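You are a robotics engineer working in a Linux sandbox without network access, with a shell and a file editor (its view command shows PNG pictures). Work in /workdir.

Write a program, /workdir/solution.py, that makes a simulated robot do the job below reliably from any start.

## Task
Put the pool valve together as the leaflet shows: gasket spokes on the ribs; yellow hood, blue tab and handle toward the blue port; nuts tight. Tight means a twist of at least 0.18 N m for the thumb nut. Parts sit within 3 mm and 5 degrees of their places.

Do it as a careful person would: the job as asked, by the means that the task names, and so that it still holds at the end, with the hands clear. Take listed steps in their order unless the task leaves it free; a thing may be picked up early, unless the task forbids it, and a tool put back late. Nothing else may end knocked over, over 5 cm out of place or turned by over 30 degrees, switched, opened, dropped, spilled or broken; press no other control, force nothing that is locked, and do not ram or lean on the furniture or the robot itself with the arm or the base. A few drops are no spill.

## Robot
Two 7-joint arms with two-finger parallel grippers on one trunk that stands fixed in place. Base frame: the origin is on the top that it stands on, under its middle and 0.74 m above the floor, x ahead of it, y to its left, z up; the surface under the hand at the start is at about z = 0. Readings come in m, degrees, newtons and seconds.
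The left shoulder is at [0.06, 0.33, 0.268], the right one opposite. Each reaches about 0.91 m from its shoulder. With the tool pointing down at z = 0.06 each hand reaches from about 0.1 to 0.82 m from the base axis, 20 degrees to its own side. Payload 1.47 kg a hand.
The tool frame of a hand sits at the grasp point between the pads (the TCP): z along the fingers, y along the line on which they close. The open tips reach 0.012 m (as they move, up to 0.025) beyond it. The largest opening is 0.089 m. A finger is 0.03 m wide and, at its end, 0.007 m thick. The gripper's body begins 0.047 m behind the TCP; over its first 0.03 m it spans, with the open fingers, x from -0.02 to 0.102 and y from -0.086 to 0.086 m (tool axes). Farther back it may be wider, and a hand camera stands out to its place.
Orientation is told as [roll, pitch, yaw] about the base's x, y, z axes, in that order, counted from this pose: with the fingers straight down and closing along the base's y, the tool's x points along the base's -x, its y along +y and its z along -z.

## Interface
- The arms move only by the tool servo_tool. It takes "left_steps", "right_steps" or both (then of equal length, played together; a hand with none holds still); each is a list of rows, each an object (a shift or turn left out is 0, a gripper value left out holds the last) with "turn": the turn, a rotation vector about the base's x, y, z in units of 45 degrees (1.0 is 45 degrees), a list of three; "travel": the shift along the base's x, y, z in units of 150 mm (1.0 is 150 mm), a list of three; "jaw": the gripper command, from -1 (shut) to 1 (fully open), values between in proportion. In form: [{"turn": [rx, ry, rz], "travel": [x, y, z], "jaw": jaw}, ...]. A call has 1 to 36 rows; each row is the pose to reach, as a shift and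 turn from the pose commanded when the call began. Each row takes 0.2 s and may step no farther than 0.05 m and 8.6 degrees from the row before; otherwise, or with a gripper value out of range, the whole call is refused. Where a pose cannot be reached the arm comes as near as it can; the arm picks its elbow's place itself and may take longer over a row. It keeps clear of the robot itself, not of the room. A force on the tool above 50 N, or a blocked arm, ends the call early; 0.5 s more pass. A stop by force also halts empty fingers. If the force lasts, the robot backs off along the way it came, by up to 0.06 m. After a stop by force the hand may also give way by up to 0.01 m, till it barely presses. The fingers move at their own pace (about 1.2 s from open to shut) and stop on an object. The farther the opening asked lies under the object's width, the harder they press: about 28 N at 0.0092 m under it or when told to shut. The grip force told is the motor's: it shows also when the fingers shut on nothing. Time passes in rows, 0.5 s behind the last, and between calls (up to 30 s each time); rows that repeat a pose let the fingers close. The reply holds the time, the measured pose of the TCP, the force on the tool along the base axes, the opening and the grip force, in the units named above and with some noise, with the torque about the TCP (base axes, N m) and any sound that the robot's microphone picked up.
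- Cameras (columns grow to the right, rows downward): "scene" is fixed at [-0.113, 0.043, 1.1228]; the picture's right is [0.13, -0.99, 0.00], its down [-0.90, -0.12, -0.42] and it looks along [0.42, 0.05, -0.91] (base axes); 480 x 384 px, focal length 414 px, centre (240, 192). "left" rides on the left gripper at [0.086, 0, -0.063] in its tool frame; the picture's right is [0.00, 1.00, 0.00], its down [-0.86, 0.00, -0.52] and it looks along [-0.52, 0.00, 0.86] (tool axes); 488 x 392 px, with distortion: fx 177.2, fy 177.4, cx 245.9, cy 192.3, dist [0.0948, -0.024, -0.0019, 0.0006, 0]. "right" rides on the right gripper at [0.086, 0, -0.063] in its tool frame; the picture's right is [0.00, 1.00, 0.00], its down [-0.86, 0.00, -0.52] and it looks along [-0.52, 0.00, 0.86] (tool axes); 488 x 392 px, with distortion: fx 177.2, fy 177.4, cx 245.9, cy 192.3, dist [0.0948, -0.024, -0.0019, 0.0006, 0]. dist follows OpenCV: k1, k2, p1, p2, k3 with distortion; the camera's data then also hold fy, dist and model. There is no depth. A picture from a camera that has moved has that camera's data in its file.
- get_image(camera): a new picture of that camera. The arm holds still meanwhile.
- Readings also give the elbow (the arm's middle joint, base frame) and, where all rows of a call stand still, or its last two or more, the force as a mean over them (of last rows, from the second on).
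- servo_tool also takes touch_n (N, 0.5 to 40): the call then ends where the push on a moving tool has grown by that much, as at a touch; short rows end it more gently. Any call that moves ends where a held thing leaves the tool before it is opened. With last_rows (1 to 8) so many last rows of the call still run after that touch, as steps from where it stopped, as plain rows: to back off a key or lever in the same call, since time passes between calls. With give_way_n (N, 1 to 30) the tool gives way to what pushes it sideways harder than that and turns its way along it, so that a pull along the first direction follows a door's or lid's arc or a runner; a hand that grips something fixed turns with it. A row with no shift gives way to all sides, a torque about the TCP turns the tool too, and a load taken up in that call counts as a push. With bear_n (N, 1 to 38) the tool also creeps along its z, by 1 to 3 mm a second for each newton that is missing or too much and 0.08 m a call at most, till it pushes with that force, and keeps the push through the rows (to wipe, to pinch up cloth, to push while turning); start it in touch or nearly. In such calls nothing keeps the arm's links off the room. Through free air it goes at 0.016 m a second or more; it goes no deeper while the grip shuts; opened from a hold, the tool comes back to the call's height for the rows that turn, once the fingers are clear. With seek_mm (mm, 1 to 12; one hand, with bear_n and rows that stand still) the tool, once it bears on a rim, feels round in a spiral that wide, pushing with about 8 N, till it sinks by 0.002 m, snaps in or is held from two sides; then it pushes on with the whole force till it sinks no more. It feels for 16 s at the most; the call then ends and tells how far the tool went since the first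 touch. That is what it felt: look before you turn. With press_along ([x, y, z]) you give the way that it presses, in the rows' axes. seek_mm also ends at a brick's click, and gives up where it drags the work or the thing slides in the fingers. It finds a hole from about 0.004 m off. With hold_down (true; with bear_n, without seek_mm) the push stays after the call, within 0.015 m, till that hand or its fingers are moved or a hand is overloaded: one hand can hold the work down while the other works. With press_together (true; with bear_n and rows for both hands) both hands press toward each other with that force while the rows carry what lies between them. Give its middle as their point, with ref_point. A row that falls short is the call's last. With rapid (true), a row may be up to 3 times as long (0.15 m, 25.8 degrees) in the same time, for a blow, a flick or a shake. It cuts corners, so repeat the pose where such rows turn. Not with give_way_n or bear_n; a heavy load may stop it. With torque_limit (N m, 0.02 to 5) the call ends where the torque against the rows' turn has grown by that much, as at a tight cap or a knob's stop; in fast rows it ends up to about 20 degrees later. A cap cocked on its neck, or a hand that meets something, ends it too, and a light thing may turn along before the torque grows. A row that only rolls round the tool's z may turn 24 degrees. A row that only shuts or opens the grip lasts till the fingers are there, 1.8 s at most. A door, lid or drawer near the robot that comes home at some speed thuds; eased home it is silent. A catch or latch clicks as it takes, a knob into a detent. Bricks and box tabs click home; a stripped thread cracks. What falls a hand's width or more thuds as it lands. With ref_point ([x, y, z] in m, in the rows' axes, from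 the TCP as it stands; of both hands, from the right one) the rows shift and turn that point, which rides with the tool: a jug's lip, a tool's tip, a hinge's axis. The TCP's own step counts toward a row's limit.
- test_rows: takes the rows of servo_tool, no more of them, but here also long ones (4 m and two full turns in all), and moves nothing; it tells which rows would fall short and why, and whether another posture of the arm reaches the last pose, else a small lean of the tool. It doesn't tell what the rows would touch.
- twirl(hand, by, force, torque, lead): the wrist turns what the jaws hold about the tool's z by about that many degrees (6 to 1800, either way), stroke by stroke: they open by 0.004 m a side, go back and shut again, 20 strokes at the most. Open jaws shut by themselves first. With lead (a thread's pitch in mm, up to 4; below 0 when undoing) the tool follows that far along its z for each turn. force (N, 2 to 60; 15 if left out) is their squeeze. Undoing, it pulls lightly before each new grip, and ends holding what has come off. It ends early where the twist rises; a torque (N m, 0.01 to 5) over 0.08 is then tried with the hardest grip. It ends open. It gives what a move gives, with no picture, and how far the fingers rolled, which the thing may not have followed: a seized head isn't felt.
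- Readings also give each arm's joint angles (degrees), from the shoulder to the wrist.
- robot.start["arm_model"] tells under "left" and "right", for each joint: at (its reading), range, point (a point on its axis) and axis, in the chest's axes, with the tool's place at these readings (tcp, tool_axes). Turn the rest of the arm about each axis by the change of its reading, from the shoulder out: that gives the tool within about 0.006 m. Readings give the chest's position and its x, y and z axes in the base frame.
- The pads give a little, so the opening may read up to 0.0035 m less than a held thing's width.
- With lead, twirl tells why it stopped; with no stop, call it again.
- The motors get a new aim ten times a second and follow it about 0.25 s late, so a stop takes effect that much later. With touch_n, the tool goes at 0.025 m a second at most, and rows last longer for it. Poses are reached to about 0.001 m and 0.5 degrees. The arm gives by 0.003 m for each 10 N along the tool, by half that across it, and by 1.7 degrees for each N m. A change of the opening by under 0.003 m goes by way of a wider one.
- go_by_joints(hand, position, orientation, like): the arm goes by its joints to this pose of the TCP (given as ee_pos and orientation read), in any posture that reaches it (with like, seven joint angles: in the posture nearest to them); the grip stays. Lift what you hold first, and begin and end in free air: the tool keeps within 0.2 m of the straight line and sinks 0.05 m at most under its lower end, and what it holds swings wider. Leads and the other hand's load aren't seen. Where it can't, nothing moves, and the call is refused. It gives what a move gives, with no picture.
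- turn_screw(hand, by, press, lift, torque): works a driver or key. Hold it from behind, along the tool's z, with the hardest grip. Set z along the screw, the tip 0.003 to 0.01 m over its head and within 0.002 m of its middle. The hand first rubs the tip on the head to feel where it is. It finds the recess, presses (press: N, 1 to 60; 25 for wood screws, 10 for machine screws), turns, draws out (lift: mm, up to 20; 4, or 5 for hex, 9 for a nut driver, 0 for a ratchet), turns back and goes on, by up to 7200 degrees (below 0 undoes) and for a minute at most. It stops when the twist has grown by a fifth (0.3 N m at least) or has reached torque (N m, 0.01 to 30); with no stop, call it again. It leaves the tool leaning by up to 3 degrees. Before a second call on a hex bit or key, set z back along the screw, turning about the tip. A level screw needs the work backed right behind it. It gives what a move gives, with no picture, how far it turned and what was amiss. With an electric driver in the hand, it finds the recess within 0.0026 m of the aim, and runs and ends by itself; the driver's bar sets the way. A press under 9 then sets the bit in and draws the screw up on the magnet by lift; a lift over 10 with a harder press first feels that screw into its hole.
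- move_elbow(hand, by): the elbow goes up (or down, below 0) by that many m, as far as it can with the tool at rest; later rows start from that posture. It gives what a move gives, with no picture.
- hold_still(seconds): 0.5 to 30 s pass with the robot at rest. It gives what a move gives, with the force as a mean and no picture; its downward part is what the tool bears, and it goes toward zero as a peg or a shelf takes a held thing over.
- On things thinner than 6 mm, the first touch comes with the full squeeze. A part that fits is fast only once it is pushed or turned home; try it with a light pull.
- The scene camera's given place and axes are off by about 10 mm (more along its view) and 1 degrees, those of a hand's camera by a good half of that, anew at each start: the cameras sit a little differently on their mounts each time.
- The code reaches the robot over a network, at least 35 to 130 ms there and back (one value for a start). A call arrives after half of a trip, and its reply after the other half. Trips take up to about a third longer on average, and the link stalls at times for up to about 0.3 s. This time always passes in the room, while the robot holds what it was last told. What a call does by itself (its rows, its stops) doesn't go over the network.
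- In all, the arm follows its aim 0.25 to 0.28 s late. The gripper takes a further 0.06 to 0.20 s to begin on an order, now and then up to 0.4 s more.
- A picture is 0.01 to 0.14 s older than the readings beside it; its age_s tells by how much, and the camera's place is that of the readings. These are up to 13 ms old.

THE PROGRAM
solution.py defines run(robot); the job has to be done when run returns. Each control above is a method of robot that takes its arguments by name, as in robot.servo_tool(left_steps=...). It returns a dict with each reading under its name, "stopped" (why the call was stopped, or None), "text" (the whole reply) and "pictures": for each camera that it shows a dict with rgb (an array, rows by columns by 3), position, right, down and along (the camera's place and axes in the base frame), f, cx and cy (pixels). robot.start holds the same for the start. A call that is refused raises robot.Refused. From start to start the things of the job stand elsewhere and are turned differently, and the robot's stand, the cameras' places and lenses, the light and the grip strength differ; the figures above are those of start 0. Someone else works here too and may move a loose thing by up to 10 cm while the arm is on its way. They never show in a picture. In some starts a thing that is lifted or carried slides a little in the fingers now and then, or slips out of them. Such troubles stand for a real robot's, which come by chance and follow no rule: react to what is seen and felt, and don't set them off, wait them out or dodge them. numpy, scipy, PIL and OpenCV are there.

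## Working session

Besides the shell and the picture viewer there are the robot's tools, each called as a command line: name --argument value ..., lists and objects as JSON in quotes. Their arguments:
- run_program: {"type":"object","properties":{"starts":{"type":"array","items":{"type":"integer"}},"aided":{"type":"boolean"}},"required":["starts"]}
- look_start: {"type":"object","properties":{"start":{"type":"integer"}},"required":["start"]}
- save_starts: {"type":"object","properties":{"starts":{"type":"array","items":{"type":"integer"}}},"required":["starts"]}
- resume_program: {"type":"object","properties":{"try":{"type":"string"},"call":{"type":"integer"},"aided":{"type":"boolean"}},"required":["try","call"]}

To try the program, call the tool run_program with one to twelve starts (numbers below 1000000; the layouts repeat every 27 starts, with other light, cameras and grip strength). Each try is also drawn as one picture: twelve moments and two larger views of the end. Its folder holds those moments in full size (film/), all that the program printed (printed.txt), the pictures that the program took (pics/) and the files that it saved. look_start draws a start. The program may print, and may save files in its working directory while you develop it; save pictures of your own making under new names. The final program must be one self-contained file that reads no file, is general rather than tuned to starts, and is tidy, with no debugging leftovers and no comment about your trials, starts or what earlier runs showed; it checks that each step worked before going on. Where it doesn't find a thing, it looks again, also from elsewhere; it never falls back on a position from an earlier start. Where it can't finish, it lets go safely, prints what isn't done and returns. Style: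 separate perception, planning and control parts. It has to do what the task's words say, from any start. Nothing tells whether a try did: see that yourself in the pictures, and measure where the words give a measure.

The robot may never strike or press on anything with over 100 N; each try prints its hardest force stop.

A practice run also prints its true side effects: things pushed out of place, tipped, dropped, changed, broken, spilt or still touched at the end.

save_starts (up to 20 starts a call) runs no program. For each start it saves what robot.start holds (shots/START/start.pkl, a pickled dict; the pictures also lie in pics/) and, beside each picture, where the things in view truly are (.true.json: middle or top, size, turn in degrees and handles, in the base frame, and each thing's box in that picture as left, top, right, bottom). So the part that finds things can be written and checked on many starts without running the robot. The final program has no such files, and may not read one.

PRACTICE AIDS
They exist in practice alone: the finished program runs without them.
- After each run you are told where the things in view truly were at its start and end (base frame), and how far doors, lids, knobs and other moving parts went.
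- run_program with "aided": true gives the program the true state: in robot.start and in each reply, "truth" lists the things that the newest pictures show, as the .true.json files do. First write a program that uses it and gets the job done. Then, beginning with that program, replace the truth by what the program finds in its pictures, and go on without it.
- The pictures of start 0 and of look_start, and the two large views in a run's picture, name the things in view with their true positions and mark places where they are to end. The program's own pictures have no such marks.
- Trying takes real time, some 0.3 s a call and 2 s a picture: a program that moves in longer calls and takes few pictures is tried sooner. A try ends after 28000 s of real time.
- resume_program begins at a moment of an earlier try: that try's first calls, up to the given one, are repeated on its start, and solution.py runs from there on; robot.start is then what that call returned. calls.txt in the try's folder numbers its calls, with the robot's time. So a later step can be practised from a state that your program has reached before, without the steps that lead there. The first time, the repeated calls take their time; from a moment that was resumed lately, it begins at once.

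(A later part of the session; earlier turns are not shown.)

```bash
cd /workdir && cat src/j_job.py
```

```text
# ======================================================================================
# Control: the job
# ======================================================================================

NUT_TWISTS = (0.31, 0.23)
ROUND_NUT, ON_NUT = 0.033, 0.0215
HEADROOM = 0.025
VALVE_TOP = 0.155
MOST_TURNS = 30
LEAST_EDGES = {"nut": 0.36, "handle": 0.36, "pin": 0.36}


class Fitter:
    """Takes the parts one by one and fits them to the valve.

    It is `shaken` after a setback, and the valve is `jolted` after an insertion that did not succeed.
    """

    def __init__(self, robot):
        self.robot, self.place = robot, Workplace(robot)
        self.scene, self.arms, self.seats = self.place.scene, self.place.arms, []
        self.shaken = self.jolted = self.squared = False

    def grasp(self, arm, thing, grip):
        """Brings the fingers in from over a grip, and shuts them."""
        goal, views, thing.views = thing.pose @ grip.tool, thing.views, []
        if arm.tool.apart(drawn_back(goal, HOVER))[0] > 0.025:
            raise Setback(f"the {thing.kind.name} is not in front of the fingers")
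        arm.aim_fingers(grip.opening)
        arm.move(drawn_back(goal, HOVER - 0.01), speed=0.01)
        if arm.move(drawn_back(goal, 0.012), touch_n=4):
            arm.settle(drawn_back(goal, 0.012))
            arm.move(goal, touch_n=4)
        note("  at grip", (arm.tool.p - goal.p) * 1e3, arm.stopped)
        if arm.tool.apart(goal)[0] > grip.spare or not arm.clasp(thing, grip):
            thing.misses.append(goal)
            if thing.elusive and len(views) > 1:
                self.scene.table.redraw_rests(views, self.scene.solids(), thing.middle)
            arm.set_fingers(max(grip.opening, arm.gap + 0.004))
            arm.move(drawn_back(arm.tool, HOVER), speed=0.08)
            raise Setback(f"the fingers missed the {thing.kind.name}")
        thing.misses.clear()

    def parts_for(self, seat):
        name = seat.kind.name
        if not self.scene.loose(name):
            self.place.find(name)
        return sorted(self.scene.loose(name), key=lambda thing: np.linalg.norm(thing.middle - seat.pose.p))

    def fetch(self, parts, seat):
        """Takes up the first of the parts for a seat that a hand can get at, or first what lies on it or hems it in."""
        tops = [(self.scene.riders(part) + [part])[0] for part in parts]
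        beside = self.scene.neighbours(tops[0])
        for thing in beside + tops if tops[0].elusive and len(tops[0].misses) > 1 else tops + beside:
            pick = self.place.routes(thing, seat if thing in parts else None).best_pick()
            if pick:
                break
        else:
            tops[-1].astray = True
            raise Setback(f"there is no way to take the {tops[-1].kind.name} as it seems to lie")
        arm, grip = pick
        ready = self.place.close_in(arm, thing, grip)
        if thing in parts and seat.fits(thing.pose):
            self.confirm(arm, thing, seat)
        elif ready:
            self.grasp(arm, thing, grip)

    def lift(self, arm, seat):
        """Takes the held thing clear of what it lay on, or back out of its seat."""
        thing = arm.held
        if seat and seat.engages(thing.pose):
            out = ((seat.goals[0].p + seat.back - thing.pose.p) @ seat.way) * seat.way
            arm.move(arm.tool.shifted(out), touch_n=15)
        elif thing.bottom < RESTS_TOP:
            aside = out_from_under(thing.corners, self.scene.one("body").pose)
            if aside.any():
                arm.move(arm.tool.shifted(aside + 0.004 * Z), speed=0.04)
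        clear = (VALVE_TOP if self.scene.over_valve(thing.middle) else RESTS_TOP) + HEADROOM
        rise = clear - thing.bottom
        if rise > 0.005:
            arm.move(arm.tool.shifted(Z * min(0.01, rise / 2)), arm.tool.shifted(rise * Z), speed=0.08)

    def withdraw(self, arm, height):
        arm.move(arm.tool.shifted(Z * max(0.03, height - arm.tool.p[2])), speed=0.1)

    def hand_over(self, giver, leg):
        thing, taker = giver.held, self.place.other(giver)
        self.place.travel(giver, leg.goal @ giver.grip.tool)
        self.place.regard(giver)
        taker.aim_fingers(FULL_GAP)
        self.place.travel(taker, drawn_back(thing.pose @ leg.taken.tool, HOVER), alone=False)
        self.place.regard(giver, taker)
        self.grasp(taker, thing, leg.taken)
        giver.let_go()
        giver.move(drawn_back(giver.tool, HOVER), speed=0.1)

    def set_down(self, arm, goal):
        self.place.travel(arm, goal.shifted((RESTS_TOP + HEADROOM) * Z) @ arm.grip.tool)
        self.place.regard(arm)
        arm.move(goal @ arm.grip.tool, touch_n=4)
        thing = arm.held
        arm.let_go()
        thing.pose, thing.doubts = thing.kind.canonical(thing.pose), min(thing.doubts, 1)
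        self.withdraw(arm, 0.12)

    def line_up(self, arm, seat, goal):
        """Brings the held part to the start of its way in."""
        start = goal.shifted(seat.back)
        self.place.travel(arm, start.shifted(HEADROOM * Z) @ arm.grip.tool)
        if self.place.regard(arm, way=seat.way) < LEAST_EDGES.get(seat.kind.name, 0.27) and arm.held.returns < 2:
            arm.held.doubts, arm.held.returns = 2, arm.held.returns + 1
            raise Setback(f"the {seat.kind.name} is not held as planned")
        arm.move(start @ arm.grip.tool, speed=0.05)
        arm.settle(start @ arm.grip.tool, seat.way)

    def insert(self, arm, seat, goal):
        """Pushes the held part home; where it catches, looks whether it slid, and the next time also feels for the way.

        The cover is not moved sideways for that, as it would drag the rotor round.
        """
        along = seat.way.tolist()

        def left():
            note("  insert", (arm.held.pose.p - goal.p) * 1e3, turn_between(goal.R, arm.held.pose.R), arm.stopped)
            return (goal.p - arm.held.pose.p) @ seat.way

        def look():
            self.place.regard(arm, way=seat.way)

        def seek():
            arm.play([arm.tool], bear_n=8, seek_mm=4, press_along=along)

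        def twist():
            widest = 90 * MM / seat.kind.shape.radius * 2
            turns = widest * np.sin(np.linspace(0, 2 * np.pi, 25))
            arm.play([arm.tool.turned(rotation(seat.way, turn), arm.held.pose.p) for turn in turns], bear_n=5, press_along=along)

        def start_over(higher):
            start = goal.shifted(seat.back + higher * MM * Z) @ arm.grip.tool
            arm.move(arm.tool.shifted(((start.p - arm.tool.p) @ seat.way) * seat.way), start, speed=0.03)
            arm.settle(start, seat.way)

        feels = {"cover": [twist], "rotor": [seek, twist, seek], "handle": [seek, twist, seek]}.get(seat.kind.name, [seek])
        remedies = [look] + (feels if arm.held.doubts else [])
        if seat.kind.name == "pin":
            remedies = [partial(start_over, higher) for higher in (-2.5, 2.5, -5)]
        for remedy in [None] + remedies:
            if remedy:
                remedy()
            if left() >= 2.5 * MM:
                push = 6 if remedy and seat.kind.name != "pin" else 3
                arm.move(arm.tool.shifted(seat.way * (left() + 0.002)), speed=left() / 4, touch_n=push)
            if left() < 2.5 * MM:
                return
        arm.held.doubts += 2 if seat.kind.name == "pin" else 1
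        raise Setback(f"the {seat.kind.name} did not go in")

    def push_home(self, arm, seat):
        """Pushes the pin up to its head with the side of the shut fingers."""
        pad, level = 0.0148, np.sign(arm.tool.R[:, 0] @ seat.way) * seat.way
        behind_head = seat.pose((0, 0, PIN.corners[:, 2].min() - pad))
        flush = Pose(behind_head + (tip_reach(0) - 0.005) * Z, np.c_[level, np.cross(-Z, level), -Z])
        arm.set_fingers(0.032)
        arm.move(arm.tool.shifted(-0.025 * seat.way), speed=0.05)
        arm.move(flush.shifted(-0.012 * seat.way), speed=0.05)
        arm.set_fingers(0.0)
        arm.move(flush.shifted(0.003 * seat.way), touch_n=4)
        note("  pushed", (arm.tool.p - flush.p) * 1e3, arm.gap, arm.stopped)
        arm.move(arm.tool.shifted(-0.008 * seat.way), speed=0.05)

    def straddle(self, arm, thing, tool, gap):
        """Lowers the parted fingers round a thing on the valve."""
        arm.aim_fingers(gap)
        self.place.travel(arm, tool.shifted(0.04 * Z))
        if not arm.move(tool, touch_n=4):
            thing.astray = not thing.placed
            raise Setback(f"the fingers met something beside the {thing.kind.name}")
        arm.settle(tool)

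    def square_up(self, rotor):
        """Finds the flat of the rotor's stem by pinching it, and undoes any turn that the parts slid over it have given it."""
        self.jolted, self.squared, grips = False, True, on_stem_flat()
        cost, arm, grip = min(((cost + np.linalg.norm(rotor.middle - arm.tool.p), arm, grip) for arm in self.arms
                               for cost, grip in zip(self.place.planner(arm, rotor).pick_costs(rotor, grips), grips)), key=by_score)
        if np.isinf(cost):
            return
        square = rotor.pose @ grip.tool
        self.straddle(arm, rotor, square, grip.opening)
        for turn in (0, 30, -30, 60, -60):
            if turn:
                arm.move(square.turned(rotation(Z, turn)))
            arm.set_fingers(0.0)
            note("  squared", arm.tool, arm.gap, arm.torque)
            on_flat = arm.gap < grip.width + 2 * MM
            if on_flat and turn:
                arm.move(square, torque_limit=0.8)
                note("  turned back", arm.tool, arm.gap, arm.torque, arm.stopped)
            arm.set_fingers(grip.opening)
            if on_flat:
                break
        self.withdraw(arm, 0.195)

    def wrench(self, arm, stroke, twist):
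        """Turns a nut on slowly with the hardest grip; True if the twist at the wrist rose that high."""
        arm.roll(stroke, min(stroke.progress(arm.tool), stroke.span - SHORTEST_STROKE), ROUND_NUT)
        arm.set_fingers(0.0)
        note("  gripped", arm.tool, arm.gap, arm.torque)
        turns = [arm.tool.turned(rotation(Z, -turn)) for turn in np.linspace(0, SHORTEST_STROKE, 20)]
        arm.play(turns, torque_limit=float(max(twist - arm.torque[2], 0.1)))
        note("  wrench", twist, arm.tool, arm.gap, arm.torque, arm.stopped)
        return "torque" in (arm.stopped or "")

    def tighten(self, nut, seat):
        """Runs a nut down its stud in long strokes with a light grip, and makes it tight; gives the arm that did it."""
        strokes = {arm: self.place.planner(arm, nut).best_stroke(seat, ROUND_NUT) for arm in self.arms}
        arm = min(self.arms, key=lambda arm: strokes[arm].cost + np.linalg.norm(nut.middle - arm.tool.p))
        stroke = strokes[arm]
        note("  strokes", arm.side, stroke.cost, stroke.start, stroke.span)
        if np.isinf(stroke.cost):
            raise Unfinished("no hand can turn a nut on its stud")
        self.straddle(arm, nut, stroke.at(stroke.span / 2), 0.04)
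        stroke = arm.trimmed(stroke)
        note("  trimmed", stroke.start, stroke.span)
        for turned in range(0, 4500, stroke.span):
            arm.roll(stroke, 0, ROUND_NUT)
            free = arm.roll(stroke, stroke.span, ON_NUT, torque_limit=0.1)
            note("  stroke", arm.tool, stroke.progress(arm.tool), arm.gap, arm.joints.round())
            if arm.gap < ON_NUT + MM:
                nut.astray = True
                raise Setback("there is no nut on the stud")
            if (not free or turned > 2600) and any(self.wrench(arm, stroke, twist) for twist in NUT_TWISTS):
                nut.pose = seat.pose
                arm.set_fingers(0.04)
                self.withdraw(arm, 0.17)
                return arm
        nut.doubts = 2
        raise Setback("a nut did not become tight")

    def confirm(self, arm, part, seat):
        """Finishes a part that lies on its seat, and checks it there."""
        if seat.kind.name == "nut":
            arm = self.tighten(part, seat)
        if not self.place.inspect(arm, part, seat):
            raise Setback(f"the {seat.kind.name} does not sit right")
        seat.part, part.placed, self.jolted = part, True, False
        for each in self.arms:
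            each.shortfalls.clear()

    def carry_on(self, arm, seat):
        """Takes the held thing one leg further."""
        thing = arm.held
        own_seat = seat if thing.kind is seat.kind else None
        self.lift(arm, own_seat)
        leg = self.place.routes(thing, own_seat).next_leg(arm, arm.grip)
        if leg is None:
            raise Unfinished(f"the {thing.kind.name} cannot be brought to its place")
        if leg.taken:
            self.hand_over(arm, leg)
        elif not leg.seat:
            self.set_down(arm, leg.goal)
        else:
            self.line_up(arm, seat, leg.goal)
            self.jolted = True
            self.insert(arm, seat, leg.goal)
            if seat.kind.name == "spring":
                arm.settle(leg.goal.shifted(MM * Z) @ arm.grip.tool)
            arm.let_go()
            if seat.kind.name == "pin":
                self.push_home(arm, seat)
            self.withdraw(arm, 0.17 if seat.kind.name == "nut" else 0.195)
            thing.pose, thing.doubts = Pose(seat.pose.p, leg.goal.R), 0
            self.confirm(arm, thing, seat)

    def recover(self):
        """After a setback: frees the empty hands, and looks for what has gone astray."""
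        for arm in self.arms:
            if not arm.held and arm.tool.p[2] < 0.18:
                arm.set_fingers(min(arm.gap + 0.01, FULL_GAP))
                self.withdraw(arm, 0.2)
        for thing in [thing for thing in self.scene.things if thing.astray]:
            self.scene.forget(thing)
            self.place.find(thing.kind.name, [thing.middle])
        self.shaken = False

    def review(self, seat):
        """Checks that a failed insertion has left the part before it on its seat."""
        self.jolted = False
        views = self.place.look_over(seat.pose.p, 0.17)
        if views and not self.place.judge(views, seat.part, seat):
            seat.part.placed, seat.part = False, None

    def advance(self, seat):
        """Does the next thing toward filling a seat."""
        holder = next((arm for arm in self.arms if arm.held), None)
        before = self.seats[self.seats.index(seat) - 1]
        if self.shaken:
            self.recover()
        elif holder:
            self.carry_on(holder, seat)
        elif self.jolted and before.part and seat.kind.name in ("cover", "pin"):
            self.review(before)
        elif seat.kind.name == "handle" and (self.jolted or not self.squared):
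            self.square_up(self.seats[1].part)
        else:
            parts = self.parts_for(seat)
            if seat.kind.name == "nut" and seat.bears(parts[0]):
                self.confirm(None, parts[0], seat)
            else:
                self.fetch(parts, seat)

    def unfilled(self):
        return [seat for seat in self.seats if not seat.part]

    def assemble(self):
        self.place.survey()
        self.seats = seats_on(self.scene.one("body").pose)
        while self.unfilled():
            seat = self.unfilled()[0]
            seat.turns += 1
            if seat.turns > MOST_TURNS:
                raise Unfinished(f"too many setbacks with the {seat.kind.name}")
            try:
                self.advance(seat)
            except (Setback, self.robot.Refused) as setback:
                print(f"Setback: {setback}.")
                note("SETBACK", setback)
                self.shaken = True

    def leave(self):
        """Puts down what a hand still holds, and takes both hands clear."""
        for arm in self.arms:
            try:
                if arm.held:
                    self.lift(arm, None)
                    leg = self.place.routes(arm.held, None).next_leg(arm, arm.grip)
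                    if leg:
                        self.set_down(arm, leg.goal)
                    else:
                        arm.move(arm.tool.shifted(-Z * arm.held.bottom), touch_n=4)
                        arm.let_go()
                if arm.tool.p[2] < 0.28:
                    self.withdraw(arm, 0.3)
            except Exception as reason:
                print(f"The {arm.side} hand could not be taken clear: {reason}.")


def run(robot):
    fitter = Fitter(robot)
    try:
        fitter.assemble()
        print("The valve is assembled.")
    except Exception as reason:
        note(traceback.format_exc())
        names = [seat.kind.name for seat in fitter.unfilled()] or ["any part"]
        print(f"Stopped: {reason}. Not fitted: {', '.join(names)}.")
    fitter.leave()
```

```bash
cd /workdir && cat src/i_workplace.py src/h_arm.py
```

```text
# ======================================================================================
# Control: both arms, and looking about
# ======================================================================================


class Unfinished(Exception):
    """The job cannot go on."""


class Workplace:
    """Moves the arms among the things, and keeps the scene up to date."""

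    def __init__(self, robot):
        self.robot = robot
        self.arms = [Arm(robot, side) for side in ("left", "right")]
        self.scene = Scene([arm.linkage.shoulder for arm in self.arms])

    def other(self, arm):
        return self.arms[arm is self.arms[0]]

    def station(self, arm, heading, radius=0.4, height=0.3):
        """A pose on a circle round the arm's base, looking back toward it; the upper arm stands nearly upright."""
        heading *= arm.outward
        return facing((*(arm.linkage.shoulder[:2] + polar(radius, heading)), height), heading + 180, 5)

    def parking(self, arm):
        """A pose so high that the other arm can work underneath."""
        return self.station(arm, 10, 0.34, 0.56)

    def obstacles(self, arm, *without):
        """What an arm has to keep clear of, apart from the other arm's moving links."""
        own, other = (upright(*each.linkage.shoulder[:2]) for each in (arm, self.other(arm)))
        return self.scene.solids(*without) + self.scene.walls + [(OWN_COLUMN, own), (OTHER_COLUMN, other)]

    def planner(self, arm, *without):
        """A planner for one arm, with the other one parked."""
        other = self.other(arm)
        parked = self.parking(other)
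        cloud = arm_cloud(other.linkage, other.linkage.solve([parked])[0][0], parked, FULL_GAP)
        return Planner(arm.linkage, self.obstacles(arm, *without) + [cloud], self.scene.table, arm.shortfalls)

    def routes(self, thing, seat):
        return Routes({arm: self.planner(arm, thing) for arm in self.arms}, thing, seat)

    def travel(self, arm, goal, alone=True):
        """Swings a hand to a pose in free air; if it is to work alone, the other arm parks first."""
        other = self.other(arm)
        if alone:
            self.park(other)
        obstacles = self.obstacles(arm, arm.held) + [arm_cloud(other.linkage, other.joints, other.tool, other.gap)]
        load = arm.grip.tool.inv(arm.held.kind.shape.corners) if arm.held else np.zeros((0, 3))
        gap = arm.gap if arm.held else max(arm.gap, (arm.jaw + 1) / 2 * FULL_GAP)
        way = way_between(arm.linkage, arm.tool, goal, gap, load, obstacles)
        if way is None or goal.tilt < 110 or hand_clearances([goal], gap, obstacles)[0] < 0:
            arm.shortfalls.append(goal)
            raise Setback(f"the {arm.side} arm has no clear way")
        if arm.linkage.winding(arm.joints, arm.tool) > (2 if arm.held else 1):
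            height = 0.3 if arm.held else 0.25
            if arm.move(raised(way[0], height)) and arm.go_by_joints(raised(way[-2], height)):
                way = way[-2:]
        arm.move(*way, speed=0.24)
        note("travel", arm.side, goal, np.round(arm.tool.apart(goal), 4), arm.joints.round(), arm.linkage.solve([goal])[0][0].round(), arm.stopped)
        shift, turn = arm.tool.apart(goal)
        if shift > 0.008 or turn > 4:
            arm.shortfalls.append(goal)
            raise Setback(f"the {arm.side} arm did not get to its pose")

    def park(self, arm):
        if arm.tool.apart(self.parking(arm))[0] > 0.03:
            self.travel(arm, self.parking(arm), alone=False)

    def look_from(self, arm, poses):
        """A list with the view from the easiest of some poses; empty if the arm gets to none."""
        pose = self.planner(arm).best_look(poses)
        if pose is None:
            return []
        arm.aim_fingers(FULL_GAP)
        try:
            self.travel(arm, pose)
        except Setback:
            return []
        return [arm.look()]

    def sweep(self):
        """Views of the whole table; each hand goes outward only as far as it has seen the table reach."""
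        views = []
        for arm in sorted(self.arms, key=lambda arm: arm.outward * arm.tool.p[1]):
            own = [View(self.robot.start["pictures"][arm.side], arm.camera, arm.tool, arm.gap)]
            for heading in (-30, 5, 40):
                station = self.station(arm, heading)
                if heading < 0 or self.scene.table.inside(station(CAMERA.p)) > 0.12:
                    with suppress(Setback):
                        self.travel(arm, station, alone=False)
                    own.append(arm.look())
                    arm.camera.find_mount(own)
                    arm.camera.learn_tint(own)
                    self.scene.table = Table(views + own, self.scene.solids())
            views += own
            with suppress(Setback):
                self.park(arm)
        self.scene.fence_in()
        return views

    def circle(self, arm, centre):
        """Near views of a place from four sides."""
        out = centre - arm.linkage.shoulder
        heading, views = np.degrees(np.arctan2(out[1], out[0])) + 180, []
        for turn, pitch in ((135, 0), (45, -15), (-45, 10), (-135, 25))[::int(arm.outward)]:
            views += self.look_from(arm, [aimed_at(centre, 0.19, heading + turn * share, tip)
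                                          for share in (1, 1.15) for tip in (pitch, 15, 30)])
        return views

    def look_over(self, place, distance):
        """Views of a place from two sides, by the nearer arm if it can get there."""
        for arm in sorted(self.arms, key=lambda arm: np.linalg.norm(place - arm.linkage.shoulder)):
            out = place - arm.linkage.shoulder
            heading, views = np.degrees(np.arctan2(out[1], out[0])) + 180, []
            for side in (-1, 1):
                views += self.look_from(arm, [aimed_at(place, distance, heading + side * turn, pitch)
                                              for pitch in (10, -10, 25) for turn in (60, 30, 100)])
            if views:
                return views
        return []

    def find(self, name, near=()):
        """Looks for a missing thing round the places `near`, then round the valve, all over the table and on the valve."""
        scene, kind, best = self.scene, KINDS[name], (FAINT, None)
        low, high = scene.table.span
        spread = [np.array([x, y, 0.0]) for x in (0.45, 0.2) for y in np.linspace(low + 0.2, high - 0.2, 5)]
        known = [*near, *(body.pose.p for body in scene.all("body"))]
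        spread.sort(key=lambda place: np.linalg.norm(place - known[0]) if known else 0)
        for place in known + spread + [body.middle for body in scene.all("body")]:
            views = self.look_over(np.array([*place[:2], 0.06 * scene.over_valve(place)]), 0.26)
            rating, pose = max(scene.sightings(views, kind, place), key=by_score, default=(0, None))
            note("find", name, place, rating, pose)
            if rating > FAINTEST:
                thing = Thing(kind, pose)
                closer = self.look_over(thing.middle, 0.16 + kind.shape.radius / 2) if rating < kind.sure else []
                if closer:
                    rating = scene.track(thing, *closer) * scene.trust(kind, thing.pose)
                best = max(best, (rating, thing), key=by_score)
            if best[0] > 0.8 * kind.sure:
                break
        if best[1] is None:
            raise Unfinished(f"the {name} is nowhere to be seen")
        scene.things.append(best[1])

    def survey(self):
        """Finds the valve body, sets the cameras right by it, and finds the parts."""
        scene, views = self.scene, self.sweep()
        scene.take_stock(views, ("leaflet", "body"))
        for name in scene.missing(("leaflet", "body")):
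            self.find(name)
        scene.refit_leaflet(views)
        for _ in range(3):
            centre = scene.one("body").pose((0, 0, 0.07))
            close = [view for arm in self.arms[::-1] for view in self.circle(arm, centre)]
            support = scene.calibrate(close)
            note("calibrated", support, scene.one("body").pose)
            if support > 0.28:
                break
        views += close
        scene.refit_leaflet(views)
        scene.table = Table(views, scene.solids())
        scene.take_stock(views)

    def close_in(self, arm, thing, grip):
        """Looks at a thing from beside and from over its grip; False if it turns out to lie otherwise than supposed."""
        over = drawn_back(thing.pose @ grip.tool, HOVER)
        j7 = arm.linkage.solve([over])[0][0, 6]
        views = self.look_from(arm, [over @ upright(0, 0, -0.01, -turn * np.sign(j7 + 1e-6))
                                     for turn in (80, 55, -80, -55) if abs(abs(j7) - turn) < 165])
        if hand_clearances([over], FULL_GAP, self.obstacles(arm))[0] > 0.004:
            arm.aim_fingers(FULL_GAP)
        else:
            arm.set_fingers(grip.opening)
        self.travel(arm, over)
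        if self.scene.track(thing, *views, arm.look()) < FAINT:
            thing.astray = True
            raise Setback(f"the {thing.kind.name} is not where it was seen")
        shift, turn = over.apart(drawn_back(thing.pose @ grip.tool, HOVER))
        return shift < 0.015 and turn < 10 and np.isfinite(self.planner(arm, thing).pick_costs(thing, [grip])[0])

    def regard(self, arm, *helpers, way=-Z):
        """Corrects by a look how the held thing sits in the fingers; gives the share of its edges that were found."""
        views = [looker.look() for looker in (arm, *helpers)]
        support = self.scene.refit_held(arm.held, arm.grip.point, views, way)
        arm.grip.tool = arm.held.pose.inv @ arm.tool
        return support

    def judge(self, views, thing, seat, *limits):
        """Whether the views show a part on its seat; if not, notes where it seems to be."""
        rating, pose = self.scene.finder(views, thing).sight(thing.kind, thing.pose, stiffness((2, 2, 3, 2, 2, 5)), THOROUGH)
        note("INSPECT", thing.kind.name, rating, pose, np.multiply(seat.miss(pose), (1e3, 1)), len(views))
        good = rating > FAINTEST and seat.fits(pose, *limits)
        if not good and len(views) > 1:
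            thing.pose = thing.kind.canonical(pose)
        return good

    def inspect(self, arm, thing, seat):
        """Whether a part sits on its seat; where the first look leaves doubt, a second one decides."""
        arm.set_fingers(FULL_GAP)
        views = [arm.look()]
        if self.judge(views, thing, seat, 0.003, 2.5):
            return True
        views += self.look_from(arm, [facing((*seat.pose.p[:2], 0.2), arm.tool.yaw + 180 + turn)
                                      for turn in (90, -90, 60, -60, 130, -130)])
        return self.judge(views, thing, seat)

# ======================================================================================
# Control: one arm
# ======================================================================================


class Setback(Exception):
    """A step went wrong in a way that a fresh look and another try may mend."""


def spaced(start, waypoints, speed):
    """Poses for the rows of a move through waypoints, gentle at both ends; speed is in m/s."""
    poses = [start] + list(waypoints)
    costs = [max(np.linalg.norm(b.p - a.p) / (0.2 * speed), np.linalg.norm(turn_between(a.R, b.R)) / 8.2, 1e-6)
             for a, b in zip(poses, poses[1:])]
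    marks = np.r_[0, np.cumsum(costs)]
    paces = np.ones(int(np.ceil(marks[-1])) + (marks[-1] > 2))
    paces[[0, -1]] = 0.5
    times = np.minimum(np.cumsum(paces) / paces.sum() * marks[-1], marks[-1])
    p, R = stack(poses)
    places = np.stack([np.interp(times, marks, axis) for axis in p.T], 1)
    return [Pose(*pose) for pose in zip(places, Slerp(marks, Rotation.from_matrix(R))(times).as_matrix())]


class Arm:
    """One arm with its gripper and camera, its latest readings and what it holds."""

    def __init__(self, robot, side):
        self.robot, self.side, self.camera, self.jaw = robot, side, Camera(), 1.0
        chest = Pose(robot.start["chest position"], np.array(robot.start["chest axes"]).T)
        self.linkage = Linkage(robot.start["arm_model"][side], chest)
        self.outward = np.sign(self.linkage.shoulder[1])
        self.held, self.grip, self.shortfalls = None, None, []
        self.read(robot.start)

    def read(self, reply):
        reading = {name[len(self.side) + 1:]: value for name, value in reply.items() if name.startswith(self.side + "_")}
        self.tool = Pose(reading["ee_pos"], Rotation.from_euler("xyz", reading["orientation"], True).as_matrix() @ DOWN)
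        self.gap, self.joints = max(reading["finger_gap"], 0.0), np.array(reading["joint angles"])
        self.torque, self.stopped = np.array(reading["torque"]), reply["stopped"]
        if self.held:
            self.held.pose = self.tool @ self.grip.tool.inv
            if self.gap < max(0.5 * self.grip.width, self.grip.width - 0.009) or reading["gripper_force"] < 5:
                thing, self.held = self.held, None
                thing.astray = True
                raise Setback(f"the {thing.kind.name} slipped out of the fingers")
        return not self.stopped

    def play(self, poses, **options):
        """Runs rows to these poses, counted from where the tool is; False if something stopped them."""
        origin = self.tool
        while poses:
            turns = np.array([turn_between(origin.R, pose.R) for pose in poses[:36]])
            count = int(np.cumprod(np.linalg.norm(turns, axis=1) < 170).sum())
            rows = [{"travel": ((pose.p - origin.p) / 0.15).tolist(), "turn": (turn / 45).tolist(), "jaw": self.jaw}
                    for pose, turn in zip(poses[:count], turns)]
            if not self.read(self.robot.servo_tool(**{self.side + "_steps": rows}, **options)):
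                return False
            origin, poses = poses[count - 1], poses[count:]
            if poses and self.tool.apart(origin)[0] > 0.01:
                return False
        return True

    def move(self, *waypoints, speed=0.2, **options):
        return self.play(spaced(self.tool, waypoints, speed), **options)

    def trimmed(self, stroke):
        """The part of a stroke that the robot says it can do; the hand stands at its middle."""
        halves = []
        for way in (1, -1):
            rows = [{"turn": [0, 0, way * turn / 45]} for turn in range(8, stroke.span // 2 + 8, 8)]
            short = re.search(r"fall short: row (\d+)", self.robot.test_rows(**{self.side + "_steps": rows})["text"])
            halves.append(8 * int(short[1]) - 16 if short else stroke.span // 2)
        if sum(halves) < SHORTEST_STROKE:
            self.shortfalls.append(self.tool)
            raise Setback(f"the {self.side} hand has no room to turn")
        return Stroke(stroke.cost, stroke.at(stroke.span / 2 - halves[0]), sum(halves))

    def roll(self, stroke, to, gap, **options):
        """Sets the fingers, then goes round a stud to so many degrees along a stroke; False if something stopped it."""
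        self.aim_fingers(gap)
        degrees, shift = to - stroke.progress(self.tool), 0.6 * (stroke.at(to).p - self.tool.p)
        pace = 23 if stroke.start.tilt > 179 else 8.2
        rows = [{"travel": (share * shift / 0.15).tolist(), "turn": [0, 0, float(-share * degrees / 45)], "jaw": self.jaw}
                for share in np.linspace(0, 1, max(int(abs(degrees) / pace) + 2, 6))[:36]]
        return self.read(self.robot.servo_tool(**{self.side + "_steps": rows}, **options))

    def settle(self, pose, way=Z):
        """Corrects what is left of the way to a pose; an error along `way` counts less."""
        for _ in range(4):
            off = pose.p - self.tool.p
            if np.linalg.norm(off - 0.5 * (off @ way) * way) > 0.7 * MM or self.tool.apart(pose)[1] > 0.5:
                self.move(pose, speed=0.05)
        note("  settled", self.tool.p - pose.p, turn_between(pose.R, self.tool.R))

    def go_by_joints(self, pose):
        """Goes to a pose in the usual posture; False if the robot cannot."""
        angles, joints = Rotation.from_matrix(pose.R @ DOWN).as_euler("xyz", True), self.linkage.solve([pose])[0][0]
        try:
            return self.read(self.robot.go_by_joints(
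                hand=self.side, position=pose.p.tolist(), orientation=angles.tolist(), like=joints.tolist()))
        except self.robot.Refused:
            return False

    def aim_fingers(self, gap):
        """Sets the opening that the fingers take during the next rows."""
        self.jaw = float(np.clip(2 * gap / FULL_GAP - 1, -1, 1))

    def set_fingers(self, gap):
        self.aim_fingers(gap)
        return self.play([self.tool])

    def clasp(self, thing, grip):
        """Shuts the fingers on a thing, which they centre between them; False if it is not there."""
        self.set_fingers(0.0)
        note("  clasp", thing.kind.name, self.gap, grip.width)
        width = max(self.gap, 7 * MM) if grip.makeshift else grip.width
        if not -4.5 * MM < self.gap - width < 1.8 * MM:
            return False
        holds = thing.pose.inv @ self.tool
        self.held = thing
        self.grip = Grip(holds @ Pose(Y * holds.inv(grip.point)[1]), grip.point, width, grip.opening,
                         clearance=-MM, makeshift=grip.makeshift)
        return True

    def let_go(self):
        self.held = None
        self.set_fingers(self.grip.opening)

    def rest(self, seconds=0.5):
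        self.read(self.robot.hold_still(seconds=seconds))

    def look(self):
        self.rest()
        return View(self.robot.get_image(camera=self.side)["pictures"][self.side], self.camera, self.tool, self.gap)
```

```bash
cd /workdir && cat src/e_scene.py && ls runs/039_start204 runs/039_start204/pics | tail -80
```

```text
# ======================================================================================
# Perception: what is where
# ======================================================================================

STOCK = {"leaflet": 1, "body": 1, "cover": 1, "rotor": 1, "gasket": 1, "handle": 1, "nut": 4, "washer": 1, "spring": 1, "pin": 1}
LOOK_ALIKES = (("leaflet",), ("body",), ("cover",), ("rotor",), ("gasket",), ("handle",), ("nut",), ("washer", "spring", "pin"))
LARGE_PARTS = ("gasket", "rotor", "cover", "handle")
FAINT, FAINTEST = 0.3, 0.21
VALVE_FLOORS = (0.058, 0.068, 0.085)


class Thing:
    """A thing at its last known pose, with the near views that show it there.

    `misses` lists the tool poses at which the fingers failed to take it, `doubts` counts the signs
    that it is not held as supposed, and `returns` how often it was put down again for that.
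    """

    def __init__(self, kind, pose):
        self.kind, self.pose, self.views, self.misses = kind, kind.canonical(pose), [], []
        self.placed, self.astray, self.doubts, self.returns = False, False, 0, 0

    @property
    def corners(self):
        return self.pose(self.kind.shape.corners)

    @property
    def middle(self):
        return self.pose(self.kind.shape.middle)

    @property
    def bottom(self):
        return self.corners[:, 2].min()

    @property
    def on_rest(self):
        return bool(self.bottom > 0.005 and self.middle[2] < RESTS_TOP)

    @property
    def elusive(self):
        """Whether it is a small thing on the table that the fingers have missed."""
        return bool(self.misses) and self.kind.shape.small and self.bottom < 0.005


class Scene:
    """The things found so far, each where it was last seen."""

    def __init__(self, shoulders):
        self.fixtures = [(POLE, Pose())] + [(ARM_BASE, upright(*shoulder[:2])) for shoulder in shoulders]
        self.things, self.mistakes, self.walls, self.table = [], [], [], None

    def all(self, name):
        return [thing for thing in self.things if thing.kind.name == name]

    def one(self, name):
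        return self.all(name)[0]

    def missing(self, names=STOCK):
        return [name for name in names if len(self.all(name)) < STOCK[name]]

    def loose(self, name=None):
        return [thing for thing in self.things if not thing.placed and thing.kind.name not in ("body", "leaflet")
                and name in (None, thing.kind.name)]

    def riders(self, thing):
        """The small loose things that lie on top of a large one."""
        def rides(other):
            around = other.middle + other.kind.shape.radius * np.c_[PROBES[::10], np.zeros(50)] * 0.7
            below = np.vstack([around - depth * Z for depth in (0.004, 0.008, 0.012, 0.016)])
            higher = thing.pose.inv(other.middle)[2] > 0.002 and thing.pose.tilt < 45
            return higher and thing.kind.shape.distance(thing.pose.inv(below)).min() < 0

        return [other for other in self.loose() if other.kind.shape.small and not thing.kind.shape.small and rides(other)]

    def neighbours(self, thing):
        """The loose things that leave no room for a finger beside a thing."""
        return [other for other in self.loose() if other is not thing
                and other.kind.shape.distance(other.pose.inv(thing.corners)).min() < 0.02]

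    def over_valve(self, place, margin=0.0):
        return any(np.linalg.norm((place - body.pose.p)[:2]) < 0.09 + margin for body in self.all("body"))

    def solids(self, *without):
        return self.fixtures + [(thing.kind.shape, thing.pose) for thing in self.things if thing not in without]

    def fence_in(self):
        """Sets bounds at the table's two ends, beyond which other furniture may stand."""
        low, high = self.table.span
        self.walls = [(WALL, upright(0, high)), (WALL, upright(0, low, yaw=180))]

    def finder(self, views, *without):
        return Finder(views, self.solids(*without), self.table)

    def take_stock(self, views, names=STOCK, box=WORK_AREA):
        """Adds those of the missing things that the views show."""
        for group in LOOK_ALIKES:
            sightings = [(rating, Thing(KINDS[name], pose)) for name in self.missing(names) if name in group
                         for rating, pose in self.finder(views).search(KINDS[name], box, STOCK[name] - len(self.all(name)))]
            for rating, thing in sorted(sightings, key=by_score, reverse=True):
                taken = any(np.linalg.norm(thing.middle - other.middle) < 0.02 for other in self.things
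                            if other.kind.name in group)
                if rating > FAINT and not taken and self.missing([thing.kind.name]):
                    note("stock", thing.kind.name, round(rating, 2), thing.pose)
                    self.things.append(thing)

    def trust(self, kind, pose):
        """Less than 1 where such a thing was supposed before and then not found, and 0 where one is fitted or cannot be."""
        middle = pose(kind.shape.middle)
        fitted = any(thing.placed and np.linalg.norm(middle - thing.middle) < 0.025 for thing in self.all(kind.name))
        if fitted or any(np.linalg.norm((middle - at.p)[:2]) < 0.09 for _, at in self.fixtures):
            return 0.0
        return 0.8 ** sum(wrong is kind and np.linalg.norm(middle - at) < 0.015 for wrong, at in self.mistakes)

    def sightings(self, views, kind, place):
        """(rating, pose) of things of a kind round a place: on the table, up on the valve, or fallen against something."""
        found = self.finder(views).search(kind, square(place, 0.2)) if views else []
        if views and self.over_valve(place, 0.04) and place[2] > RESTS_TOP:
            box = square(self.one("body").pose.p, 0.1)
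            found += [(rating * ramp(rating, 0.3, 0.65), pose) for floor in VALVE_FLOORS
                      for rating, pose in self.finder(views).search(kind, box, 1, floor) if self.over_valve(pose(kind.shape.middle))]
        if views and kind.name in LARGE_PARTS and all(rating < kind.sure for rating, _ in found):
            others = [(thing.kind.shape, thing.pose) for thing in self.loose() + self.all("leaflet") if not thing.kind.shape.small]
            rating, pose = self.finder(views).fallen(kind, square(place, 0.24), others)
            found.append((rating * ramp(rating, 0.45, 0.65), pose))
        return [(rating * self.trust(kind, pose), pose) for rating, pose in found]

    def track(self, thing, *views):
        """Finds a thing, and what it lies on, anew with further near views; gives the rating.

        If the newest view alone shows it better elsewhere, it was moved after the others were taken.
        """
        kind, eye = thing.kind, views[-1].eye.p
        thing.views = thing.views[-2:] + list(views)
        for bearer in [other for other in self.loose() if thing in self.riders(other)]:
            self.track(bearer, *views)
            bearer.views = []
        rating, pose = self.finder(thing.views, thing).follow(kind, thing.pose)
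        for fresh in (list(views), [views[-1]]):
            if rating < kind.sure + 0.1 and len(fresh) < len(thing.views):
                newer, moved = self.finder(fresh, thing).follow(kind, thing.pose)
                aside = np.cross(moved(kind.shape.middle) - thing.middle, unit(thing.middle - eye))
                if newer > rating + 0.1 and np.linalg.norm(aside) > 0.008:
                    rating, pose, thing.views = newer, moved, fresh
        note("  track", kind.name, rating, pose, len(thing.views))
        if rating > FAINT:
            thing.pose = kind.canonical(pose)
        return rating

    def refit_held(self, thing, pinch, views, way):
        """Places anew a thing that the first view's hand holds at its point `pinch`; gives the share of edges found.

        It may have slid or swung, and the cover may have spun. One view tells a small thing's distance
        poorly, so its shift is taken to lie mostly along `way`.
        """
        shape, pivot, closing = thing.kind.shape, thing.pose(pinch), views[0].tool.R[:, 1]
        across = unit(np.cross(closing, way))
        axes = np.c_[across, closing, np.cross(across, closing)]

        def best(guesses, slack):
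            return max((fit(shape, guess, views, stiffness(slack, axes), self.solids(thing), THOROUGH) for guess in guesses),
                       key=itemgetter(1))

        snug = (0.5, 0.3, 2, 0.7, 0.3 if shape is PIN else 2, 0.7)
        pose, support = best([thing.pose], snug)
        slid, firmer = best([thing.pose.shifted(-slide * MM * Z).turned(rotation(closing, swing), pivot)
                             for slide, swing in ((0, 0), (5, 0), (10, 0), (2, -10), (2, 10))], (4, 0.3, 4, 1, 8, 1))
        note("  before", thing.kind.name, thing.pose)
        note("  regard", thing.kind.name, pose, support)
        note("   loose", thing.kind.name, slid, firmer)
        pose = slid if firmer > 1.2 * support else pose
        if shape is COVER:
            spun, spun_support = best([pose @ upright(0, 0, 0, turn) for turn in range(-12, 13, 2)], snug)
            note("    spun", thing.kind.name, spun, spun_support)
            pose, firmer = (spun, spun_support) if spun.apart(pose)[1] > 2 else (pose, firmer)
        if shape.small and len(views) == 1:
            sight = unit(pose(shape.middle) - views[0].eye.p)
            weighted = (sight @ axes * (16, 16, 1)) @ axes.T
            pose = pose.shifted(sight * np.clip(weighted @ (pivot - pose(pinch)) / (weighted @ sight), -3 * MM, 3 * MM))
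        note("   final", thing.kind.name, pose)
        thing.pose = pose
        return max(support, firmer)

    def forget(self, thing):
        self.things.remove(thing)
        self.mistakes.append((thing.kind, thing.middle))

    def refit_leaflet(self, views):
        """Places the leaflet anew, erring toward the work; its panels look alike, so its whole length is scanned."""
        leaflet = self.one("leaflet")
        finder, pose = self.finder(views, leaflet), upright(*leaflet.pose.p[:2], 0, leaflet.pose.yaw)
        pose = max((pose @ Pose(along * X) for along in np.linspace(-0.2, 0.2, 27)),
                   key=lambda slid: finder.agreement(leaflet.kind, slid)[0])
        near = finder.nearest(LEAFLET, pose.p, 6)
        guess = near.best_shift(leaflet.kind, pose, 0.02)[1]
        pose = near.sight(leaflet.kind, guess, stiffness((15, 15, 0.1, 0.05, 0.05, 5)), (6, 4, 2.5, 1.5))[1]
        leaflet.pose = pose.shifted(-0.004 * pose.R[:, 1])

    def calibrate(self, views):
        """Fits the valve body and the cameras' mounts together; gives the share of edges found."""
        body, cameras = self.one("body"), list({id(view.camera): view.camera for view in views}.values())
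        body.pose, support = fit(BODY, upright(*body.pose.p[:2], 0, body.pose.yaw), views,
                                 stiffness((10, 10, 0.02, 0.01, 0.01, 5)), self.solids(body), FROM_AFAR, cameras)
        return support
443_left.json
443_left.png
451_left.json
451_left.png
454_left.json
454_left.png
457_left.json
457_left.png
466_left.json
466_left.png
483_left.json
483_left.png
486_left.json
486_left.png
489_left.json
489_left.png
492_left.json
492_left.png
497_right.json
497_right.png
500_right.json
500_right.png
511_right.json
511_right.png
521_left.json
521_left.png
524_left.json
524_left.png
529_left.json
529_left.png
532_left.json
532_left.png
536_left.json
536_left.png
539_left.json
539_left.png
542_left.json
542_left.png
545_left.json
545_left.png
549_left.json
549_left.png
552_left.json
552_left.png
555_left.json
555_left.png
558_left.json
558_left.png
562_right.json
562_right.png
565_right.json
565_right.png
569_left.json
569_left.png
572_left.json
572_left.png
576_right.json
576_right.png
580_right.json
580_right.png
584_left.json
584_left.png
587_left.json
587_left.png
590_left.json
590_left.png
593_left.json
593_left.png
597_right.json
597_right.png
600_right.json
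600_right.png
603_right.json
603_right.png
606_right.json
606_right.png
610_left.json
610_left.png
614_left.json
614_left.png
```

```bash
cd /workdir && ls runs/039_start204 && ls runs/039_start204/pics | grep png | tr '\n' ' ' && sed -n 380,470p runs/039_start204/calls.txt | tr '\n' ';' && cat src/b_models.py
```

```text
calls.txt
film
film.png
pics
printed.txt
solution.py
000_left.png 000_right.png 000_scene.png 004_left.png 007_left.png 011_left.png 018_right.png 022_right.png 027_right.png 031_right.png 034_right.png 038_right.png 045_left.png 048_left.png 052_left.png 056_left.png 061_left.png 065_left.png 075_left.png 083_left.png 088_left.png 093_left.png 106_left.png 114_left.png 118_left.png 121_left.png 131_left.png 142_left.png 145_left.png 149_left.png 159_left.png 169_left.png 172_left.png 175_left.png 190_left.png 198_left.png 202_left.png 205_left.png 214_left.png 248_left.png 252_left.png 255_left.png 263_left.png 302_right.png 305_right.png 308_right.png 318_right.png 350_right.png 353_right.png 356_right.png 366_right.png 404_right.png 414_right.png 417_right.png 425_right.png 428_right.png 430_left.png 443_left.png 451_left.png 454_left.png 457_left.png 466_left.png 483_left.png 486_left.png 489_left.png 492_left.png 497_right.png 500_right.png 511_right.png 521_left.png 524_left.png 529_left.png 532_left.png 536_left.png 539_left.png 542_left.png 545_left.png 549_left.png 552_left.png 555_left.png 558_left.png 562_right.png 565_right.png 569_left.png 572_left.png 576_right.png 580_right.png 584_left.png 587_left.png 590_left.png 593_left.png 597_right.png 600_right.png 603_right.png 606_right.png 610_left.png 614_left.png 380 801.6 s get_image;381 802.8 s hold_still;382 802.9 s get_image;383 805.0 s servo_tool;384 807.6 s servo_tool;385 808.4 s servo_tool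;386 809.3 s servo_tool;387 810.5 s servo_tool;388 811.7 s servo_tool;389 812.9 s servo_tool;390 814.6 s servo_tool;391 817.6 s servo_tool;392 821.1 s servo_tool;393 822.2 s hold_still;394 822.4 s get_image;395 824.0 s servo_tool;396 824.8 s servo_tool;397 830.2 s servo_tool;398 831.5 s servo_tool;399 832.5 s servo_tool;400 834.1 s servo_tool;401 835.3 s hold_still;402 835.4 s get_image;403 838.7 s servo_tool;404 839.9 s hold_still;405 840.0 s get_image;406 843.0 s servo_tool;407 844.1 s hold_still;408 844.2 s get_image;409 846.5 s servo_tool;410 849.1 s servo_tool;411 850.0 s servo_tool;412 851.2 s servo_tool;413 852.4 s servo_tool;414 853.8 s servo_tool;415 857.4 s servo_tool;416 858.5 s hold_still;417 858.6 s get_image;418 860.5 s servo_tool;419 861.3 s servo_tool;420 862.1 s servo_tool;421 864.5 s servo_tool;422 865.9 s servo_tool;423 868.4 s servo_tool;424 869.8 s servo_tool;425 870.6 s servo_tool;426 874.7 s servo_tool;427 876.0 s servo_tool;428 877.4 s servo_tool;429 879.0 s servo_tool;430 882.1 s go_by_joints;431 883.0 s servo_tool;432 884.1 s hold_still;433 884.2 s get_image;434 888.1 s servo_tool;435 889.2 s hold_still;436 889.3 s get_image;437 900.4 s servo_tool;438 901.5 s hold_still;439 901.6 s get_image;440 905.5 s servo_tool;441 906.6 s hold_still;442 906.7 s get_image;443 910.1 s servo_tool;444 915.3 s servo_tool;445 916.4 s hold_still;446 916.6 s get_image;447 921.1 s servo_tool;448 922.2 s hold_still;449 922.3 s get_image;450 925.8 s servo_tool;451 928.4 s servo_tool;452 929.2 s servo_tool;453 930.0 s servo_tool;454 930.9 s servo_tool;455 932.0 s servo_tool;456 933.4 s servo_tool;457 935.0 s servo_tool;458 939.0 s servo_tool;459 940.1 s hold_still;460 940.2 s get_image;461 941.8 s servo_tool;462 945.2 s servo_tool;463 946.2 s servo_tool;464 947.2 s servo_tool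;465 952.1 s servo_tool;466 953.5 s servo_tool;467 957.2 s servo_tool;468 958.3 s hold_still;469 958.5 s get_image;470 962.3 s servo_tool;
# ======================================================================================
# Models: the gripper and the things on the table (solids in mm)
# ======================================================================================

FULL_GAP = 0.0889
CAMERA = Pose((0.0862, 0, -0.063), np.array([(0, 1, 0), (-0.8552, 0, -0.5183), (-0.5183, 0, 0.8552)]).T)
DOWN = np.diag([-1.0, 1.0, -1.0])


def tip_reach(gap):
    """How far the finger tips stand beyond the TCP at this opening."""
    return np.sqrt(0.055 ** 2 - (gap / 2 - 0.009) ** 2) - 0.0299


def polar(radius, degrees):
    return radius * np.cos(np.radians(degrees)), radius * np.sin(np.radians(degrees))


def link(a, b, radius, half_width):
    return Solid([(x, *np.add(end, polar(radius, turn))) for x in (-half_width, half_width)
                  for end in (a, b) for turn in range(0, 360, 45)], "black")


def slab(outline, half_width, colour):
    """An outline in x and z, spread evenly to both sides in y."""
    return Solid([(x, y, z) for x, z in outline for y in (-half_width, half_width)], colour)


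@lru_cache(maxsize=None)
def fingers(gap):
    inner, tip, solids = gap / 2 / MM, tip_reach(gap) / MM - 0.8, []
    for s in (-1, 1):
        joint, elbow = (s * (inner + 11), tip - 46), (s * (inner + 26), tip - 61)
        solids += [block((-14.8, 14.8), (s * inner, s * (inner + 7.5)), (tip - 39, tip), "black"),
                   block((-9, 9), (s * (inner + 5), s * (inner + 12.5)), (tip - 46, tip - 9), "black"),
                   link(joint, (s * 20, -76), 7.5, 15), link(joint, elbow, 7, 7), link(elbow, (s * 35, -91), 7, 7)]
    return Shape(*solids, block((-20, 20), (-50, 50), (-80, -47), "white"))


STUDS = [np.array([*polar(75, turn), 0]) for turn in (45, 225, 135, 315)]
BODY = Shape(
    barrel(83.6, (0, 5.5), "beige"), barrel(65, (1, 84), "beige"), barrel(87.7, (74.7, 85), "beige"),
    barrel(57.9, (50, 120), None), barrel((57.9, 60.8), (80.9, 85), None), barrel(50.1, (8, 50), None),
    *[block((-55, 55), (-4.45, 4.45), (7, 50), "beige", turn) for turn in (0, 60, 120)],
    barrel(13.3, (7, 50), "beige"), barrel(5.8, (12, 50), None),
    *[barrel(2.7, (85, 105.6), "steel", at) for at in STUDS],
    *[barrel(radius, span, colour, (0, 0, 42), axis) for axis, ring in ((X, "blue"), (Y, "black"), (-X, "black"))
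      for radius, span, colour in ((27.5, (87.5, 105.5), ring), (15.5, (87.5, 105.5), None))])
GASKET = Shape(barrel(56.4, (0, 8), "black"), barrel(50, (0, 8), None),
               *[block((-54, 54), (-3.55, 3.55), (0, 8), "black", turn) for turn in (0, 60, 120)],
               barrel(13.1, (0, 8), "black"), barrel(6, (0, 8), None))
ROTOR = Shape(
    barrel(55, (-2, 8), "grey"), barrel(17.8, (8, 18.3), "grey"), barrel(8.9, (18.3, 67), "grey"),
    barrel(4.5, (-16, -2), "grey"), slab([(s * x, z) for s in (-1, 1) for x, z in ((7.6, 67), (7.6, 87.2), (4.8, 90))], 3.8, "grey"),
    barrel(3.8, (-3.8, 3.8), None, (0, 0, 79.5), Y),
    Solid([(*polar(r, turn), z) for turn in (-32, 0, 32)
           for r, z in ((18.6, 8), (18.6, 18.3), (54.8, 8), (48.3, 18.3))], "yellow"))
WASHER = Shape(barrel(17, (0, 6), "white"), barrel(10.1, (0, 6), None))
SPRING = Shape(barrel(15, (0, 24), "steel"), barrel(11.7, (0, 24), None))
COVER = Shape(barrel(87.7, (0, 8), "black"), barrel(26, (8, 40.5), "black"), barrel(9.5, (0, 41), None),
              *[barrel(3.3, (0, 8.3), None, at) for at in STUDS], prism([(80, -13), (80, 13), (104, 0)], (2, 10), "blue"))
NUT = Shape(barrel(7.5, (0, 6), "brass"), barrel(12.6, (6, 17), "brass"), barrel(3.3, (0, 16), None),
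            barrel((3.3, 4.2), (16, 17), None))
HANDLE = Shape(
    slab([(-19.7, 0), (-19.7, 23.6), (9, 23.6), (9, 0)], 12.2, "red"),
    slab([(9, 0), (9, 23.6), (71.8, 21.4), (71.8, 3.4)], 12.2, "red"),
    slab([(71.8, 3.4), (71.8, 21.4), (112.3, 26.1), (112.3, 13.8)], 12.2, "red"),
    slab([(51.6, 5), (74.4, 5), (63.3, -33.9), (70.1, -33.9)], 3.5, "red"),
    block((-8.3, 8.3), (-4.6, 4.6), (0, 23.6), None), barrel(3.8, (-12.2, 12.2), None, (0, 0, 12.3), Y))
PIN = Shape(barrel(8, (-15.6, 0), "steel"), barrel(3, (0, 28.6), "steel"), barrel((3, 1.5), (28.6, 31.2), "steel"))
LEAFLET = Shape(Solid([(x, y, z) for x in (-210, 210) for y, z in ((-96, 0), (45, 265), (50, 265), (96, 0))], "grey"))
ARM_BASE = Shape(barrel(69, (0, 16), "white"), barrel(55, (16, 200), "white"), barrel(64, (200, 320), "white"))
OWN_COLUMN = Shape(barrel(80, (60, 320), "white"))
OTHER_COLUMN = Shape(barrel(100, (120, 560), "white"))
WALL = Shape(block((-1000, 1000), (15, 300), (0, 380), "white"), block((-1000, 1000), (100, 300), (380, 900), "white"))
RESTS_TOP = 0.033
POLE = Shape(block((-130, 55), (-45, 45), (0, 130), "black"), block((-130, 10), (-30, 30), (130, 900), "black"))


def resting(shape, R):
    """The pose in which a shape with this attitude touches z = 0 and has its middle over the origin."""
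    x, y, _ = R @ shape.middle
    return Pose((-x, -y, -(shape.corners @ R[2]).min()), R)


class Kind:
    """A sort of thing: its shape, its symmetry about z in degrees (0: round) and how it may rest.

    `rests` lists attitudes, each with the height of its support; `mark` is a second colour
    that tells which way the thing points.
    """

    def __init__(self, name, shape, colour, period, yaw_step, rests=((np.eye(3), 0),), mark=None, sure=0.6):
        self.name, self.shape, self.colour, self.period, self.mark = name, shape, colour, period, mark
        self.yaw_step, self.sure, self.resting_poses = yaw_step, sure, []
        self.supports = {support * MM for _, support in rests}
        for attitude, support in rests:
            for yaw in np.arange(0, max(period, 1) if abs(attitude[2, 2]) > 0.999 else 360, yaw_step):
                self.resting_poses.append(resting(shape, rotation(Z, yaw) @ attitude).shifted(support * MM * Z))

    def canonical(self, pose):
        """The same placement, no lower than the table; z is up where both ends are alike, x level where a round thing lies."""
        pose = pose.shifted(Z * max(0.0, -pose(self.shape.corners)[:, 2].min()))
        if self.name in ("gasket", "washer", "spring") and pose.tilt > 90:
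            pose = pose @ Pose(2 * self.shape.middle[2] * Z, rotation(X, 180))
        if not self.period:
            axis = pose.R[:, 2]
            x = unit(np.cross(Z if abs(axis[2]) < 0.9 else Y, axis))
            pose = Pose(pose.p, np.c_[x, np.cross(axis, x), axis])
        return pose


FLAT, ON_SIDE = np.eye(3), rotation(X, 90)
KINDS = {kind.name: kind for kind in (
    Kind("body", BODY, "beige", 360, 15, mark="blue", sure=0.4),
    Kind("leaflet", LEAFLET, "grey", 360, 8, sure=0.5),
    Kind("gasket", GASKET, "black", 60, 10, ((FLAT, 0), (FLAT, 12)), sure=0.5),
    Kind("rotor", ROTOR, "grey", 360, 30, [(FLAT, 6)] + [
        (rotation((*polar(1, way), 0), lean), 0) for lean, step in ((17, 45), (120, 90)) for way in range(0, 360, step)],
        mark="yellow"),
    Kind("washer", WASHER, "white", 0, 45),
    Kind("spring", SPRING, "steel", 0, 30, ((FLAT, 0), (ON_SIDE, 0)), sure=0.7),
    Kind("cover", COVER, "black", 360, 15, mark="blue", sure=0.5),
    Kind("nut", NUT, "brass", 0, 24, [(rotation(X, lean), 0) for lean in (0, 180, 90, 50)]),
    Kind("handle", HANDLE, "red", 360, 15, [(rotation(X, lean), 0) for lean in (90, -90, 0, 180)] + [(rotation(Y, -22), 0)]),
    Kind("pin", PIN, "steel", 0, 20, ((ON_SIDE, 10), (ON_SIDE, 0)), sure=0.5))}
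```

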